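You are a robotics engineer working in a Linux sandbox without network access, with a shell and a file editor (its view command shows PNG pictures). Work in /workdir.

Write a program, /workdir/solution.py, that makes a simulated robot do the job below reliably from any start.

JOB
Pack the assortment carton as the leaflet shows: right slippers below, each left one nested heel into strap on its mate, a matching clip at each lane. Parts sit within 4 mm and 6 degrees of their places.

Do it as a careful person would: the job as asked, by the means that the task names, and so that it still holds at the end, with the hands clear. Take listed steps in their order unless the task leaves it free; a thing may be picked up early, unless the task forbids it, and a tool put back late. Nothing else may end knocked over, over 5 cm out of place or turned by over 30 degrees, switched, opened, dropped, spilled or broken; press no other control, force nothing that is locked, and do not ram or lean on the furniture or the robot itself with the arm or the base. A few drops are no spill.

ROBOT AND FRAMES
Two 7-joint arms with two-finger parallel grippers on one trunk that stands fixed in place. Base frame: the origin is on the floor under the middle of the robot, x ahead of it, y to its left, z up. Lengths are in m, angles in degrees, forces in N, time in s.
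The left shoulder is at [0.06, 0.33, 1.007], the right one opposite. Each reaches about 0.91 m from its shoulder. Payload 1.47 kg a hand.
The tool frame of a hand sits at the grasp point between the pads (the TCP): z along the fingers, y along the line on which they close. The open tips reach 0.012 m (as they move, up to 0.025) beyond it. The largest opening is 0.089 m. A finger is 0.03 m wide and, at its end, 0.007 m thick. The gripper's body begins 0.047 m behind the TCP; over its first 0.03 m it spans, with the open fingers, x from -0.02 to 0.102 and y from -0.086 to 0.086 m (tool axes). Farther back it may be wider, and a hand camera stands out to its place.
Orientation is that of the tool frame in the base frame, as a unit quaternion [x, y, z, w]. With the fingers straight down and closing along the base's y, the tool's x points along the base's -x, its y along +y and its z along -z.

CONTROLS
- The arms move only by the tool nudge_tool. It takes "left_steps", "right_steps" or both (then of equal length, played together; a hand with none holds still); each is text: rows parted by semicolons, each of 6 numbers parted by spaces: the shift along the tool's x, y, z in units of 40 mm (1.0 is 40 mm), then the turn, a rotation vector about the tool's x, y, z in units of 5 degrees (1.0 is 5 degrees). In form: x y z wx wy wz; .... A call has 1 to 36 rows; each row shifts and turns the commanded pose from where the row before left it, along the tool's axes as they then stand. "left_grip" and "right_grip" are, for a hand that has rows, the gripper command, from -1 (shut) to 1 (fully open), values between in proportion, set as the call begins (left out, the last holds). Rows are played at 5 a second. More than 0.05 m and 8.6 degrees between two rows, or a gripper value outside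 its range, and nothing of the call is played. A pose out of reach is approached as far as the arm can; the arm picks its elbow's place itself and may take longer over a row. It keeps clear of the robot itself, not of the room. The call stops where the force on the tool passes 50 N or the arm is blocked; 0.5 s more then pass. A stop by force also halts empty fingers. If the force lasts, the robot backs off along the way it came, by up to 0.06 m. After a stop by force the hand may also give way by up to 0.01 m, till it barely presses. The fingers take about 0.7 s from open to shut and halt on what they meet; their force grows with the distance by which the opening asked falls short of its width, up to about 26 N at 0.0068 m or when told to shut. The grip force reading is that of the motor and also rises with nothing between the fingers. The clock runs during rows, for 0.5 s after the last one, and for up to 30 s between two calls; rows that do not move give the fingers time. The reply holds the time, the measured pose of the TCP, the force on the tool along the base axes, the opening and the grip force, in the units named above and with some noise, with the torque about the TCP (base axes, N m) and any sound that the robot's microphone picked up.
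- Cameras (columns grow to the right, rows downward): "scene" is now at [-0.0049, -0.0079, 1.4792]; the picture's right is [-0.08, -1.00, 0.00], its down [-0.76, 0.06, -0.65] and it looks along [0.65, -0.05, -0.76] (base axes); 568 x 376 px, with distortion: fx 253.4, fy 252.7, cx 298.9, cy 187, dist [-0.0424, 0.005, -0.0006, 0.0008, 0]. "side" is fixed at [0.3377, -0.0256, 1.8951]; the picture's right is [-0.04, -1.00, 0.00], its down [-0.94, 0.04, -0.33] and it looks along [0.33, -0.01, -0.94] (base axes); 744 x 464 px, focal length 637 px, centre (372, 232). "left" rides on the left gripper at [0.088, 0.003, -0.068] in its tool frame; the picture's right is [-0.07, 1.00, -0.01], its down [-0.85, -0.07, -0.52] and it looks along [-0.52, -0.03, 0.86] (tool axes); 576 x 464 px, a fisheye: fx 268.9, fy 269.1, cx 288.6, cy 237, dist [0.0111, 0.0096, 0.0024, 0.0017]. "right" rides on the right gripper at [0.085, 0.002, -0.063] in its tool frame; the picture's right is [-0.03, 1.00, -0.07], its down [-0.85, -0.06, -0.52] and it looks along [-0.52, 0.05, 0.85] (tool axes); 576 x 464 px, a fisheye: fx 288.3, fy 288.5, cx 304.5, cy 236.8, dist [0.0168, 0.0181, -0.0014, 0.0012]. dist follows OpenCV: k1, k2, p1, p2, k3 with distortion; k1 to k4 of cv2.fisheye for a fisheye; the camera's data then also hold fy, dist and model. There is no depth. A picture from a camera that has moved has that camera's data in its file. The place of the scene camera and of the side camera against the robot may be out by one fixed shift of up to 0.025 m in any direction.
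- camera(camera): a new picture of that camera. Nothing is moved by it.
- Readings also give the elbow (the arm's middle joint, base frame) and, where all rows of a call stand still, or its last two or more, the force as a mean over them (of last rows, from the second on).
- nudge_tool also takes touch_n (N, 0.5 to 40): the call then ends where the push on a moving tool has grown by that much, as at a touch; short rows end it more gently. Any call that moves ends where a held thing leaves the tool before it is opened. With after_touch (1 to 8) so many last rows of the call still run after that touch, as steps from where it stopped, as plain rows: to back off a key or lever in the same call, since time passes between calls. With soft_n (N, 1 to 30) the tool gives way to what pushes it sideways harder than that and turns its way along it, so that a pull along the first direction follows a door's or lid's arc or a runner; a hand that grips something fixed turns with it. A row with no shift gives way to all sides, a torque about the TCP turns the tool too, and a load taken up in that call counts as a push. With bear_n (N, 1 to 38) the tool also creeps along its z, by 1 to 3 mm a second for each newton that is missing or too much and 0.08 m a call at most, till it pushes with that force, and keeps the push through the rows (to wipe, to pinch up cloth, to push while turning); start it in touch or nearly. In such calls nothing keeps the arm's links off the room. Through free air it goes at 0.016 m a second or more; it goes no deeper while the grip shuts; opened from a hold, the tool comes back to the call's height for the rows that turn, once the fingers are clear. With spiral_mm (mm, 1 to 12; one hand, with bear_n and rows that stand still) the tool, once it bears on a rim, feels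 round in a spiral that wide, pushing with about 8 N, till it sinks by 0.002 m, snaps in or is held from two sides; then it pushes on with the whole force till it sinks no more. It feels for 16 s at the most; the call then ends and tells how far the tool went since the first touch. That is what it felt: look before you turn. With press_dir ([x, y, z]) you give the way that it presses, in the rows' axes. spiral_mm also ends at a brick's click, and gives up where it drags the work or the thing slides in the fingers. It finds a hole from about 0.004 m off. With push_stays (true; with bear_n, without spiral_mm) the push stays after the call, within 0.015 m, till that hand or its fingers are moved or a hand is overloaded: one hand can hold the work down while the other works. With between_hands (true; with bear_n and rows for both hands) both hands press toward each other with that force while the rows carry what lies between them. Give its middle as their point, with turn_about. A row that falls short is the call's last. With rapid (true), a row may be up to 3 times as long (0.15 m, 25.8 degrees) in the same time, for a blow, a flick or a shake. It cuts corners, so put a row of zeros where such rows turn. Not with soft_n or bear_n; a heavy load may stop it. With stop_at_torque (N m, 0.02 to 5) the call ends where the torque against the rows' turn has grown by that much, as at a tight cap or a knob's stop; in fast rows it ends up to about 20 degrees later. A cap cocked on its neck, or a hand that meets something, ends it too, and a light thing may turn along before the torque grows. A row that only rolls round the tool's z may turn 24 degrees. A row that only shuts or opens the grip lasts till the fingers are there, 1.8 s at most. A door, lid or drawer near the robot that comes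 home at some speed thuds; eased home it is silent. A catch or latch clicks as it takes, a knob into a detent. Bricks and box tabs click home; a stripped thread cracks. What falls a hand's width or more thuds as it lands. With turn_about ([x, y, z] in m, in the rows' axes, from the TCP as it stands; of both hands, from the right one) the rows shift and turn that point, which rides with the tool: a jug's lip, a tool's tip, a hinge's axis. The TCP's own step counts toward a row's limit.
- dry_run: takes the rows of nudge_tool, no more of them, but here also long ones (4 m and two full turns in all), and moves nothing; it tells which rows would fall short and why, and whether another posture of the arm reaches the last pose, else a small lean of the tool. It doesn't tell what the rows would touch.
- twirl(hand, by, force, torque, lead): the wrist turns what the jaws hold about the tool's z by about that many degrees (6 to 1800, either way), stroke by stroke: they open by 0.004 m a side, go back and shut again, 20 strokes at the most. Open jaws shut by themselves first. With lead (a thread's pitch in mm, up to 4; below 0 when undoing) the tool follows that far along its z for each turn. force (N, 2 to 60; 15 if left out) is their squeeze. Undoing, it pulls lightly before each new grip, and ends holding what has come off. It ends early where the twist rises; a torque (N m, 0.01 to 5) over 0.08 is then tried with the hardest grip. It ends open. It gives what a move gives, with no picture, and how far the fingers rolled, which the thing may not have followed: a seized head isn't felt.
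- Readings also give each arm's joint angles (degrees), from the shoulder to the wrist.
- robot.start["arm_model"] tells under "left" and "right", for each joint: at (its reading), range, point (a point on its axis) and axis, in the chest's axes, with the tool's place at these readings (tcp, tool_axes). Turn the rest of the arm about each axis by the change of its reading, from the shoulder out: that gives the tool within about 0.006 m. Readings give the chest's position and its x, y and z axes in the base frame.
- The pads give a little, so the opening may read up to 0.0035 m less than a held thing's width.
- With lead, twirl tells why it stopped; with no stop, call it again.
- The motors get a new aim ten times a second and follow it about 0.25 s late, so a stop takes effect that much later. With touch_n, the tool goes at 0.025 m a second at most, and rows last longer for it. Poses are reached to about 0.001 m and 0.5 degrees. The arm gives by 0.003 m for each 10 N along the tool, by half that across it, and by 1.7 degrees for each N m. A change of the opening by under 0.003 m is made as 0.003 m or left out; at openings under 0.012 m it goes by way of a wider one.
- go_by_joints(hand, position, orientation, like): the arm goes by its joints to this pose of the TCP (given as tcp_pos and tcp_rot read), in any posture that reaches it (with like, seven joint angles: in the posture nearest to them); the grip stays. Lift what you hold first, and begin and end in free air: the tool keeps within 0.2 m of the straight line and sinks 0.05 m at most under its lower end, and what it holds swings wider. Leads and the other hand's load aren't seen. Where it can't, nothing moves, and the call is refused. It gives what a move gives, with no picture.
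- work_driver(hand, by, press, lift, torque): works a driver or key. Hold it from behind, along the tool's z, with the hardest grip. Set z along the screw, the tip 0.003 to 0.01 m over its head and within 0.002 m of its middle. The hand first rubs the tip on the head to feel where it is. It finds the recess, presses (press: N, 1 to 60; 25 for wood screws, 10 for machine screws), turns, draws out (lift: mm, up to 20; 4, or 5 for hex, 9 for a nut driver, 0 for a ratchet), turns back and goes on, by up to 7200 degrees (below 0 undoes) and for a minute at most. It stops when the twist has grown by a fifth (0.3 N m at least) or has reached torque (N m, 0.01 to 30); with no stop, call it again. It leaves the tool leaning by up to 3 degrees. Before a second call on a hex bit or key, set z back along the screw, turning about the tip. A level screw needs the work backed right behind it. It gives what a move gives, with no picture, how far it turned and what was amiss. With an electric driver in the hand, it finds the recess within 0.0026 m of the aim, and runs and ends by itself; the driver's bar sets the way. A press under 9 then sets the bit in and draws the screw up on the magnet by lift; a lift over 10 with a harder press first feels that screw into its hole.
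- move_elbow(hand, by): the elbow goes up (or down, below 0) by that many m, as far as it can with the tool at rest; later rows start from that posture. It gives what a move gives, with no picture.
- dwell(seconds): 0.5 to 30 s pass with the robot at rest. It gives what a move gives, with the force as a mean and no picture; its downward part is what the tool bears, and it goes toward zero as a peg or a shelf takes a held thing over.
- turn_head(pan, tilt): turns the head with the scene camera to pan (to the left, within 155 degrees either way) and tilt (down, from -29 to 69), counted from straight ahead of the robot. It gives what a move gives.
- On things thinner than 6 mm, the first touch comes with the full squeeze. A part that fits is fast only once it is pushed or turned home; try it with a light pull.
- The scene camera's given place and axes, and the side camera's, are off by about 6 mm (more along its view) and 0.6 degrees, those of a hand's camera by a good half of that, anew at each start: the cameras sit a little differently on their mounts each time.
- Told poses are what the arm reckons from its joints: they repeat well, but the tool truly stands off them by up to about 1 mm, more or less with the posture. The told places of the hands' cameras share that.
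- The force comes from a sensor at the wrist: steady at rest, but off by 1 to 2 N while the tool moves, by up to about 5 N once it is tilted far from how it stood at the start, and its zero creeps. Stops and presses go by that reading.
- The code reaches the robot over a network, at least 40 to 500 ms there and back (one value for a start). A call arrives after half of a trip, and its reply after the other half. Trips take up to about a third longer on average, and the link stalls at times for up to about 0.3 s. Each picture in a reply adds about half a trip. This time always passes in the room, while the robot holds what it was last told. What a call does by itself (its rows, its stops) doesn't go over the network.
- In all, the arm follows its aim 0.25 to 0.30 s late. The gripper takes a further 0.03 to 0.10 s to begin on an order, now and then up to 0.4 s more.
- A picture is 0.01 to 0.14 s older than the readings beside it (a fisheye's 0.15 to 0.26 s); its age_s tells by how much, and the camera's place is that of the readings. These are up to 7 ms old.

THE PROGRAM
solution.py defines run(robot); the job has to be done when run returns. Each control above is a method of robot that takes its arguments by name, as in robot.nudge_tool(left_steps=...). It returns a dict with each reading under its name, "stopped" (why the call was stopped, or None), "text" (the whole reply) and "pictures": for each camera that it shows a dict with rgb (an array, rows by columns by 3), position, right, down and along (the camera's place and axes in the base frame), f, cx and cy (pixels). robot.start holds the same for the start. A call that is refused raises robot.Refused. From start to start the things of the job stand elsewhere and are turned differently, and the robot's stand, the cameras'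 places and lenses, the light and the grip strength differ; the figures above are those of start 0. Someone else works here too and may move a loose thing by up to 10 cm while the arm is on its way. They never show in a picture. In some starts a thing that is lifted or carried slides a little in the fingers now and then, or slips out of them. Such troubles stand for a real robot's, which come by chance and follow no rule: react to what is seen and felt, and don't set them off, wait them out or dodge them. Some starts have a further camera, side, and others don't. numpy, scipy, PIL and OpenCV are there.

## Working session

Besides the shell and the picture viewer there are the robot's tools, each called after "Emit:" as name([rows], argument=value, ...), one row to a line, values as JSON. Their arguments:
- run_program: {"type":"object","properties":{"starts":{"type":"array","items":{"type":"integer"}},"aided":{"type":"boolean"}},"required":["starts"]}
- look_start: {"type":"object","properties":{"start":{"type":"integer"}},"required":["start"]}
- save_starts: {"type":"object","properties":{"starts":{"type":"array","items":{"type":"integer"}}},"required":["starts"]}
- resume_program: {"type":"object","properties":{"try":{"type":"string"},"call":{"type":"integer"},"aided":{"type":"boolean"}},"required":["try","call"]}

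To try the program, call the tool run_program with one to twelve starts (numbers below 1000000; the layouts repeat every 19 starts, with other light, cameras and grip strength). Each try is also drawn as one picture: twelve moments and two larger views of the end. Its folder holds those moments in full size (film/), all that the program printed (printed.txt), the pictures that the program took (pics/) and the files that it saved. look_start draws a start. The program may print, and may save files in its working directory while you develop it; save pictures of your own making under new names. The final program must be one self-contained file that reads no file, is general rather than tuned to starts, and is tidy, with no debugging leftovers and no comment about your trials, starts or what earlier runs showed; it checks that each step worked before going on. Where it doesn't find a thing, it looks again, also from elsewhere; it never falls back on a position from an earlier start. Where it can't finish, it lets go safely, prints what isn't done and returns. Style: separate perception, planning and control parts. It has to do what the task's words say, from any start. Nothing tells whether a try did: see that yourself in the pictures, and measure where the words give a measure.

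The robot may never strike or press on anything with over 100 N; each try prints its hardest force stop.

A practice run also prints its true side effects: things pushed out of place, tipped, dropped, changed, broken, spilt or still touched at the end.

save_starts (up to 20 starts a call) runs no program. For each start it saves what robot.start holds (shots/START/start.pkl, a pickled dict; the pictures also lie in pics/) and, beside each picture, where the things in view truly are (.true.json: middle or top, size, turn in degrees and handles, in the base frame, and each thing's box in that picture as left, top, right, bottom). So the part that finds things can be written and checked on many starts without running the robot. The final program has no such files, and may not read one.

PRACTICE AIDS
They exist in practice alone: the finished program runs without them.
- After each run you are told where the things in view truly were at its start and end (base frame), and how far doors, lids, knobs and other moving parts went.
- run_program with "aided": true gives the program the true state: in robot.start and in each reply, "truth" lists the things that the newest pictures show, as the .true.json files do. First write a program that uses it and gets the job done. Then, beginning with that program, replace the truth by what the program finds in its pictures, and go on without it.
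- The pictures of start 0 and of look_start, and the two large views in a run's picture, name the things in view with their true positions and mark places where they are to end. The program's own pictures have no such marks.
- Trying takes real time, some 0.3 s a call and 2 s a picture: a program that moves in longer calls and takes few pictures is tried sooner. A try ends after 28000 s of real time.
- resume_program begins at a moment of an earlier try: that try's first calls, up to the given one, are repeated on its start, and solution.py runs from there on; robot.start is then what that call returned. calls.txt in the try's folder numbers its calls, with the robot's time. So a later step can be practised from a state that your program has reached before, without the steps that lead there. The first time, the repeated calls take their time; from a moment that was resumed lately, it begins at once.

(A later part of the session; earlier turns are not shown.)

```bash
cd /workdir && ./sm 027
```

```text
# 112 433|1455 FAIL 134.38 real 1414s slides 10 | 65 FEP part slipped out of fi; 90 FEP TEXT; 90 FEP MISS; 90 FEP right hand did not get; 120 FEP TEXT; 120 FEP MISS; 120 FEP right hand did not get; 151 FEP TEXT; 151 FEP MISS; 151 FEP right hand did not get; 184 FEP TEXT; 184 FEP MISS; 184 FEP right hand did not get; 216 NEP TEXT | BAD piece d108.6 a0.1; piece d147.7 a179.9; divider d261.8 a5.1 (17)
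# 113 1495|5101 FAIL 218.11 real 3879s slides 8 | 65 FEP part slipped out of fi; 210 LD MISS; 349 R4 part slipped out of fi; 374 R4 fingers did not find p+++; 553 R4 part is not where it s; 577 R4 part slipped out of fi; 648 L1 part slipped out of fi; 893 L4 part slipped out of fi; 962 C1 fingers met on their w+; 1237 C3 no hand can take part; 1391 C3 fingers met on their w; 1409 C3 no hand can take part+ | BAD clip-blue d872.5 a91.7; clip-white d262.2 a41.0 (2)
# 114 589|1886 FAIL 117.34 real 1779s slides 2 | 99 NEP part slipped out of fi; 119 NEP fingers met on their w; 211 MD part slipped out of fi; 253 MD part is not where it s++; 361 MD fingers did not find p; 436 LD divider did not go int; 472 LD part slipped out of fi; 490 LD part is not where it s; 511 LD fingers met on their w; 530 LD no hand can take part; 544 MD no hand can take part+++ | BAD piece d144.4 a91.0; piece d167.9 a92.2; divider d286.8 a123.7 (17)
# 115 401|1176 FAIL 136.76 real 1112s slides 2 | 65 FEP part slipped out of fi; 136 NEP part slipped out of fi; 199 RD part slipped out of fi; 216 RD part is not where it s; 236 RD fingers met on their w++; 316 LD part is not where it s; 354 RD fingers did not find p; 355 RD MISS; 370 RD no hand can take part++ | BAD divider d72.2 a0.2; right-pink d547.0 a126.8; right-green d334.2 a50.2 (13)
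```

```bash
cd /workdir && wc -l src/* && cat src/10_geometry.py src/15_shapes.py src/20_view.py
```

```text
   144 src/10_geometry.py
   203 src/15_shapes.py
    82 src/20_view.py
   175 src/25_fit.py
   372 src/30_find.py
   414 src/40_plan.py
   149 src/60_arm.py
   610 src/70_job.py
  2149 total
"""Packs the assortment carton: end pieces, dividers, right slippers, left slippers, clips.

Lengths are in mm and angles in degrees; only View and Arm deal in the robot's metres.
The parts' measures are those of a set of scale 1. The set's true scale is taken from the carton.
"""
import collections
import contextlib
import copy
import functools
import itertools

import cv2
import numpy as np
from scipy import fft
from scipy.interpolate import CubicSpline
from scipy.spatial.transform import Rotation

# ======================================================================================================
# Geometry
# ======================================================================================================

X, Y, Z = np.eye(3)
WIDE = 89.0  # the fingers' largest opening


def vec(*values):
    return np.array(values, float)


def unit(v):
    return v / (np.linalg.norm(v, axis=-1, keepdims=True) + 1e-12)


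def wrap(angle, period=360):
    return (angle + period / 2) % period - period / 2


def sin(angle):
    return np.sin(np.radians(angle))


def cos(angle):
    return np.cos(np.radians(angle))


def arccos(value):
    return np.degrees(np.arccos(np.clip(value, -1, 1)))


def toward(angle):
    return vec(cos(angle), sin(angle), 0)


def bearing(v):
    return np.degrees(np.arctan2(v[1], v[0]))


def turn(rotation_vector):
    return cv2.Rodrigues(np.radians(rotation_vector))[0]


def angle_of(R):
    return arccos((np.trace(R) - 1) / 2)


class Pose:
    """A rigid frame. `a @ b` chains two frames, `a(points)` maps points out of the frame."""

    def __init__(self, p=(0, 0, 0), R=None, yaw=0):
        self.p = np.array(p, float)
        self.R = turn(Z * yaw) if R is None else R

    def __matmul__(self, other):
        return Pose(self(other.p), self.R @ other.R)

    def __call__(self, points):
        return np.asarray(points, float) @ self.R.T + self.p

    @property
    def inverse(self):
        return Pose(-self.p @ self.R, self.R.T)

    @property
    def yaw(self):
        return bearing(self.R[:, 0])

    @property
    def tilt(self):
        return arccos(self.R[2, 2])

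    def shifted(self, by):
        return Pose(self.p + by, self.R)

    def turned(self, rotation_vector, about=None):
        R, about = turn(rotation_vector), self.p if about is None else about
        return Pose(about + R @ (self.p - about), R @ self.R)


class Box:
    def __init__(self, pose, low, high):
        self.pose, self.low, self.high = pose, vec(*low), vec(*high)

    def distance(self, points):
        """Signed distance of each point: below zero inside the box."""
        local = self.pose.inverse(points)
        out = np.maximum(self.low - local, local - self.high)
        return np.linalg.norm(np.maximum(out, 0), axis=-1) + np.minimum(out.max(-1), 0)

    def hides(self, eye, points, margin):
        """Whether the box, grown by the margin, stands between the eye and each point."""
        inward = self.pose.inverse
        origin = inward(eye)
        ray = inward(points) - origin + 1e-9
        a, b = (self.low - margin - origin) / ray, (self.high + margin - origin) / ray
        return np.maximum(np.minimum(a, b).max(-1), 0) < np.minimum(np.maximum(a, b).min(-1), 1)


def hand_rotation(heading, lean=(0, 0)):
    """The hand with its camera side toward `heading`, the fingers leaning off the vertical toward (x, y)."""
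    return turn(vec(lean[1], -lean[0], 0)) @ turn(Z * heading) @ np.diag([1.0, -1.0, -1.0])


def heading_and_lean(R):
    lean = unit(R[:2, 2]) * arccos(-R[2, 2])
    return bearing(turn(vec(-lean[1], lean[0], 0)) @ R[:, 0]), lean


def finger_reach(opening):
    """How far the fingertips stand beyond the TCP at this opening."""
    return np.sqrt(55.0 ** 2 - (opening / 2 - 9) ** 2) - 30.07


def at_tips(point, R, opening):
    """The TCP pose that puts the middle between the fingertips on the point."""
    return Pose(point - R[:, 2] * finger_reach(opening), R)


def way_out(hand):
    """The steepest way up along the faces of the pads."""
    return unit(Z - hand.R[:, 1] * hand.R[2, 1])


class Trouble(Exception):
    """A step did not go as planned."""


# ======================================================================================================
# The parts
# ======================================================================================================

CARTON_SIZE, WALL, FLOOR = vec(280.1, 297.6, 68.5), 3.3, 4.0
END_PIECE_SIZE, GROOVE = vec(290.0, 15.3, 46.0), 9.3
DIVIDER_SIZE = vec(260.0, 3.0, 57.0)
SLIPPER_SIZE, FOOTBED = vec(61.0, 154.0, 46.0), 14.0
CLIP_SIZE = vec(32.0, 10.0, 25.0)
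LANE_PITCH = 73.4
RACK_FLOOR = 5.0
STRAP_REAR, STRAP_MIDDLE, STRAP_FRONT = 3.4, 29.7, 53.5
NEST = 21.0  # a nested slipper's underside, on the rim of its mate's sole

# A right slipper with its toe toward +y: the sole's outline, its wall as (inset, height at the heel, height at
# the toe), and the strap's arches at the rear, in the middle and at the front.
SOLE = ((0.1, -77.4), (16.6, -72.2), (24.7, -54.4), (26.0, -25.2), (29.4, 4.7), (29.9, 34.9),
        (24.0, 58.2), (11.0, 71.8), (-3.1, 75.3), (-18.2, 70.5), (-27.9, 55.6), (-30.3, 29.7),
        (-27.6, 0.2), (-23.7, -28.0), (-24.7, -54.5), (-16.7, -72.5))
SOLE_WALL = ((4.8, 0.4, 2.4), (0.2, 2.9, 4.1), (0.0, 14.1, 11.5), (0.5, 17.2, 15.3))
STRAP = (((-27.3, -3.8, 18.2), (-25.0, 2.9, 34.7), (-14.2, 4.7, 43.6), (-0.1, 5.5, 45.5),
          (13.6, 4.9, 43.1), (24.1, 3.6, 34.4), (28.1, -4.3, 18.6)),
         ((-29.6, 30.0, 17.0), (-25.4, 29.8, 27.6), (-13.6, 29.6, 34.8), (-0.1, 29.8, 37.5),
          (12.7, 29.4, 33.5), (24.0, 30.0, 27.3), (29.0, 30.0, 16.8)),
         ((-26.5, 57.8, 15.9), (-22.3, 55.5, 23.3), (-11.9, 53.9, 27.3), (0.0, 52.6, 28.0),
          (11.0, 51.7, 26.6), (21.5, 50.8, 22.5), (25.9, 51.0, 16.2)))


def dotted(line, spacing=3.0):
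    """Evenly spaced points along a polyline, with its direction at each."""
    line = np.asarray(line, float)
    steps = np.diff(line, axis=0)
    length = np.r_[0, np.cumsum(np.linalg.norm(steps, axis=1))]
    count = max(1, int(length[-1] / spacing))
    at = (np.arange(count) + 0.5) * length[-1] / count
    index = np.searchsorted(length, at) - 1
    directions = unit(steps[index])
    return line[index] + directions * (at - length[index])[:, None], directions


def closed(loop):
    return np.concatenate([loop, loop[:1]])


def corners(size):
    return np.array(list(itertools.product((-0.5, 0.5), (-0.5, 0.5), (0, 1)))) * size


def top_loop(size):
    """The top face's edge, anticlockwise."""
    return closed(vec((-0.5, -0.5, 1), (0.5, -0.5, 1), (0.5, 0.5, 1), (-0.5, 0.5, 1)) * size)


class Shape:
    """The edges by which a thing is seen. Its origin is the middle of its underside.

    plan: level loops that are searched for. If `lit`, they bound a top face that is lighter than what is beside it.
    solids: convex point sets whose joint silhouette shows. creases: (line, direction from which it shows).
    """

    def __init__(self, size, plan, lit=False, solids=(), creases=(), period=180, spacing=3.0):
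        self.size, self.lit, self.solids, self.period, self.spacing = size, lit, solids, period, spacing
        self.plan = [np.concatenate(part) for part in zip(*(dotted(loop, spacing) for loop in plan))]
        self.creases = [dotted(line, spacing) + (facing,) for line, facing in creases]

    def squashed(self, share, centre, axis):
        """The shape as it looks when it is squeezed along the axis to that share of its size."""
        def squash(points):
            return points + (share - 1) * np.outer((points - centre) @ axis, axis)
        shape = copy.copy(self)
        shape.solids = [squash(points) for points in self.solids]
        shape.creases = [(squash(points), *rest) for points, *rest in self.creases]
        return shape

    def block_edges(self, eye):
        """The edges of a block that has fallen over: those of all its faces that show."""
        middle, found = Z * self.size[2] / 2, []
        for a, b in itertools.combinations(corners(self.size), 2):
            if (a == b).sum() == 2 and np.any((a == b) & ((eye - a) * (a - middle) > 0)):
                found.append(dotted((a, b), self.spacing))
        points, directions = (np.concatenate(part) for part in zip(*found))
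        return points, directions, np.zeros(len(points), bool)

    def edges(self, eye):
        """Points, directions and `lit` marks of the edges that show from the eye."""
        found = [self.plan] if self.lit and eye[2] > self.size[2] else []
        lit_count = sum(len(points) for points, _ in found)
        for points, directions, facing in self.creases:
            shown = (eye - points) @ facing > 0
            found.append((points[shown], directions[shown]))
        forward = unit(Z * self.size[2] / 2 - eye)
        across = np.linalg.svd(forward[None])[2][1:]

        def flat(points):
            return ((points - eye) @ across.T / ((points - eye) @ forward)[:, None]).astype(np.float32)

        rims = [closed(solid[cv2.convexHull(flat(solid), returnPoints=False)[:, 0]]) for solid in self.solids]
        for rim in rims:
            points, directions = dotted(rim, self.spacing)
            shown = points[:, 2] < self.size[2] + (-2 if lit_count else 2)
            for other in (flat(r) for r in rims if r is not rim):
                inward = unit(np.diff(other, axis=0))[:, ::-1] * (-1, 1)
                shown &= ((flat(points)[:, None] - other[:-1]) * inward).sum(-1).min(1) < 0
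            found.append((points[shown], directions[shown]))
        points, directions = (np.concatenate(part) for part in zip(*found))
        return points, directions, np.arange(len(points)) < lit_count


def end_piece_shape():
    """Its three grooves face -y."""
    loop, (_, thickness, height) = top_loop(END_PIECE_SIZE), END_PIECE_SIZE
    notches = [(k * LANE_PITCH + dx * GROOVE, dy * GROOVE - thickness / 2, height)
               for k in (-1, 0, 1) for dx, dy in ((-0.5, 0), (-0.5, 1), (0.5, 1), (0.5, 0))]
    return Shape(END_PIECE_SIZE, [np.r_[loop[:1], notches, loop[1:]]], True, [corners(END_PIECE_SIZE)], period=360)


def slipper_shape(mirror):
    curve = CubicSpline(np.arange(len(SOLE) + 1), closed(vec(*SOLE)), bc_type='periodic')
    at = np.arange(0, len(SOLE), 0.25)
    outline, inward = curve(at), unit(curve(at, 1))[:, ::-1] * (-1, 1)
    flip = vec(mirror, 1, 1)
    rings = [np.c_[outline + inward * inset, np.interp(outline[:, 1], (-77, 77), heights)] * flip
             for inset, *heights in SOLE_WALL]
    rear, middle, front = (CubicSpline(np.arange(7), arch)(np.linspace(0, 6, 19)) * flip for arch in STRAP)
    creases = [(rear[3:-3], vec(0, 1, 0.2)), (rear[3:-3] * (0.92, 1, 0.94), vec(0, -1, -0.2)),
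               (front[3:-3], vec(0, -1, 0.2)), (front[3:-3] * (0.94, 1, 0.92), vec(0, 1, -0.2))]
    return Shape(SLIPPER_SIZE, [closed(rings[2])], False, [np.concatenate(rings), np.r_[rear, middle, front]],
                 creases, period=360)


def plain_block(size):
    return Shape(size, [top_loop(size)], False, [corners(size)], [(top_loop(size), Z)], spacing=1.5)


CARTON = Shape(CARTON_SIZE, [top_loop(CARTON_SIZE), top_loop(CARTON_SIZE - 2 * WALL * (X + Y))[::-1]], True,
               spacing=6.0)
END_PIECE = end_piece_shape()
DIVIDER = Shape(DIVIDER_SIZE, [top_loop(DIVIDER_SIZE)], True, [corners(DIVIDER_SIZE)])
SLIPPERS = RIGHT_SLIPPER, LEFT_SLIPPER = slipper_shape(1), slipper_shape(-1)
CLIP = plain_block(CLIP_SIZE)


class Thing:
    """A shape at a pose, with how well it matched the pictures (0 to 1) and the lane that its colour belongs to."""

    def __init__(self, shape, pose, scale, match=0.0, lane=None):
        self.shape, self.pose, self.scale, self.match, self.lane = shape, pose, scale, match, lane

    def at(self, *point):
        """A point given in the measures of a set of scale 1."""
        return self.pose(vec(*point) * self.scale)

    @property
    def middle(self):
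        return self.at(0, 0, self.shape.size[2] / 2)

    @property
    def lowest(self):
        return self.pose(np.concatenate(self.shape.solids) * self.scale)[:, 2].min()

    @property
    def spine(self):
        """Points along its length, well within it."""
        size = self.shape.size
        return self.pose((np.outer(np.linspace(-0.4, 0.4, 61), size * (size == size.max()))
                          + Z * (8 if self.shape in SLIPPERS else size[2] / 2)) * self.scale)

    def edges(self, eye):
        fallen = self.shape not in SLIPPERS and self.pose.tilt > 15
        edges = self.shape.block_edges if fallen else self.shape.edges
        points, directions, lit = edges(self.pose.inverse(eye) / self.scale)
        return self.pose(points * self.scale), directions @ self.pose.R.T, lit

    def outline(self, eye):
        """Points along all the edges that may show from the eye."""
        points = self.edges(eye)[0]
        return np.r_[points, points - Z * (CARTON_SIZE[2] - FLOOR / 2) * self.scale] if self.shape is CARTON else points

    def moved(self, pose):
        thing = copy.copy(self)
        thing.pose = pose
        return thing

    def rolled_over(self, axis):
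        return self.moved(self.pose.turned(self.pose.R @ axis * 180, self.middle))

    def box(self, low=None, high=None):
        if low is None:
            low, high = corners(self.shape.size)[[0, -1]]
        return Box(self.pose, vec(*low) * self.scale, vec(*high) * self.scale)

    def boxes(self):
        """The room that it takes up."""
        if self.shape is CARTON:
            x, y, z = corners(CARTON_SIZE)[-1]
            return [self.box((-x, -y, 0), (WALL - x, y, z)), self.box((x - WALL, -y, 0), (x, y, z)),
                    self.box((-x, -y, 0), (x, WALL - y, z)), self.box((-x, y - WALL, 0), (x, y, z))]
        if self.shape in SLIPPERS:
            return [self.box((-27, -75, 0), (27, 75, 17)), self.box((-29, 0, 0), (29, 55, 30)),
                    self.box((-21, 4, 0), (21, 32, 45))]
        return [self.box()]


# ======================================================================================================
# Perception
# ======================================================================================================

SEEN, FAINT = 0.45, 0.33        # the least matches at which a thing counts as seen, and as possibly seen
PRINT_SHIFT = vec(-0.03, 0.04)  # the tint of a thing against that of its print on the leaflet's warm paper


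def sample(image, pixels, how=cv2.INTER_LINEAR):
    grid = pixels.astype(np.float32).reshape(-1, pixels.shape[-2], 2)
    return cv2.remap(image, grid, None, how, borderMode=cv2.BORDER_REPLICATE).reshape(*pixels.shape[:-1], -1)


def tints(colours):
    """Colours without their brightness: the logarithms of red and of blue against green."""
    logs = np.log(colours + 4)
    return logs[..., ::2] - logs[..., 1:2]


def main_tint(colours):
    return np.median(tints(colours).reshape(-1, 2), axis=0)


class View:
    """One picture of a hand's fisheye camera, with the pose and opening of the hand that took it."""

    def __init__(self, picture, hand, opening):
        axes = np.array([picture['right'], picture['down'], picture['along']], float).T
        self.told = Pose(1000 * vec(*picture['position']), Rotation.from_matrix(axes).as_matrix())
        self.pose, self.hand, self.opening = self.told, hand, opening
        self.cast = np.zeros(2)
        self.focal = vec(picture['f'], picture['fy'])
        self.centre = vec(picture['cx'], picture['cy']) - 0.5
        self.lens = np.r_[picture['dist'][3::-1], 1.0]
        self.image = cv2.GaussianBlur(np.asarray(picture['rgb'], np.float32), (0, 0), 0.6)
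        self.weight = np.ones(self.image.shape[:2], np.float32)

    def singling_out(self, tint, others):
        """The view with little weight on edges that lie away from this tint or belong to the other things."""
        view = copy.copy(self)
        miss = np.linalg.norm(tints(self.image) - self.cast - tint, axis=-1)
        alike = cv2.erode(np.exp(-(miss / 0.2) ** 4).astype(np.float32), np.ones((3, 3)))
        explained = np.zeros_like(alike)
        for thing in others:
            for pixel in self.project(thing.outline(self.pose.p)).round().astype(int):
                cv2.circle(explained, tuple(pixel.tolist()), 3, 0.8, -1)
        view.weight = cv2.dilate(alike, np.ones((11, 11))) * (1 - explained)
        return view

    def corrected(self, mount_error):
        view = copy.copy(self)
        view.pose = self.told @ mount_error
        return view

    def project(self, points):
        q = (points - self.pose.p) @ self.pose.R
        radius = np.hypot(q[..., 0], q[..., 1]) + 1e-9
        angle = np.arctan2(radius, q[..., 2])
        return q[..., :2] * (angle * np.polyval(self.lens, angle ** 2) / radius)[..., None] * self.focal + self.centre

    def shows(self, points, screens=()):
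        """Whether each point is in the picture, hidden neither by the hand nor by one of the boxes."""
        pixels = self.project(points)
        size = vec(*self.image.shape[1::-1])
        seen = np.all((pixels > 6) & (pixels < size - 7), -1) & (np.linalg.norm(pixels - size / 2, axis=-1) < 300)
        for box in hand_boxes(self.hand, self.opening) + list(screens):
            seen &= ~box.hides(self.pose.p, points, 1.0)
        return seen


def hand_boxes(hand, opening):
    """Fingers, knuckles, links and palm of a hand."""
    tip, inner = finger_reach(opening), opening / 2
    boxes = [Box(hand, (-32, -54, -130), (32, 54, -45))]
    for side in (Pose(), Pose(yaw=180)):
        boxes += [Box(hand @ side, (-15, inner, tip - 42), (15, inner + 7, tip)),
                  Box(hand @ side, (-8, inner, tip - 42), (8, inner + 13, tip - 5)),
                  Box(hand @ side, (-17, inner, tip - 54), (17, inner + 19, tip - 36)),
                  Box(hand @ side, (-17, 0, -50), (17, inner + 46, tip - 50))]
    return boxes
```

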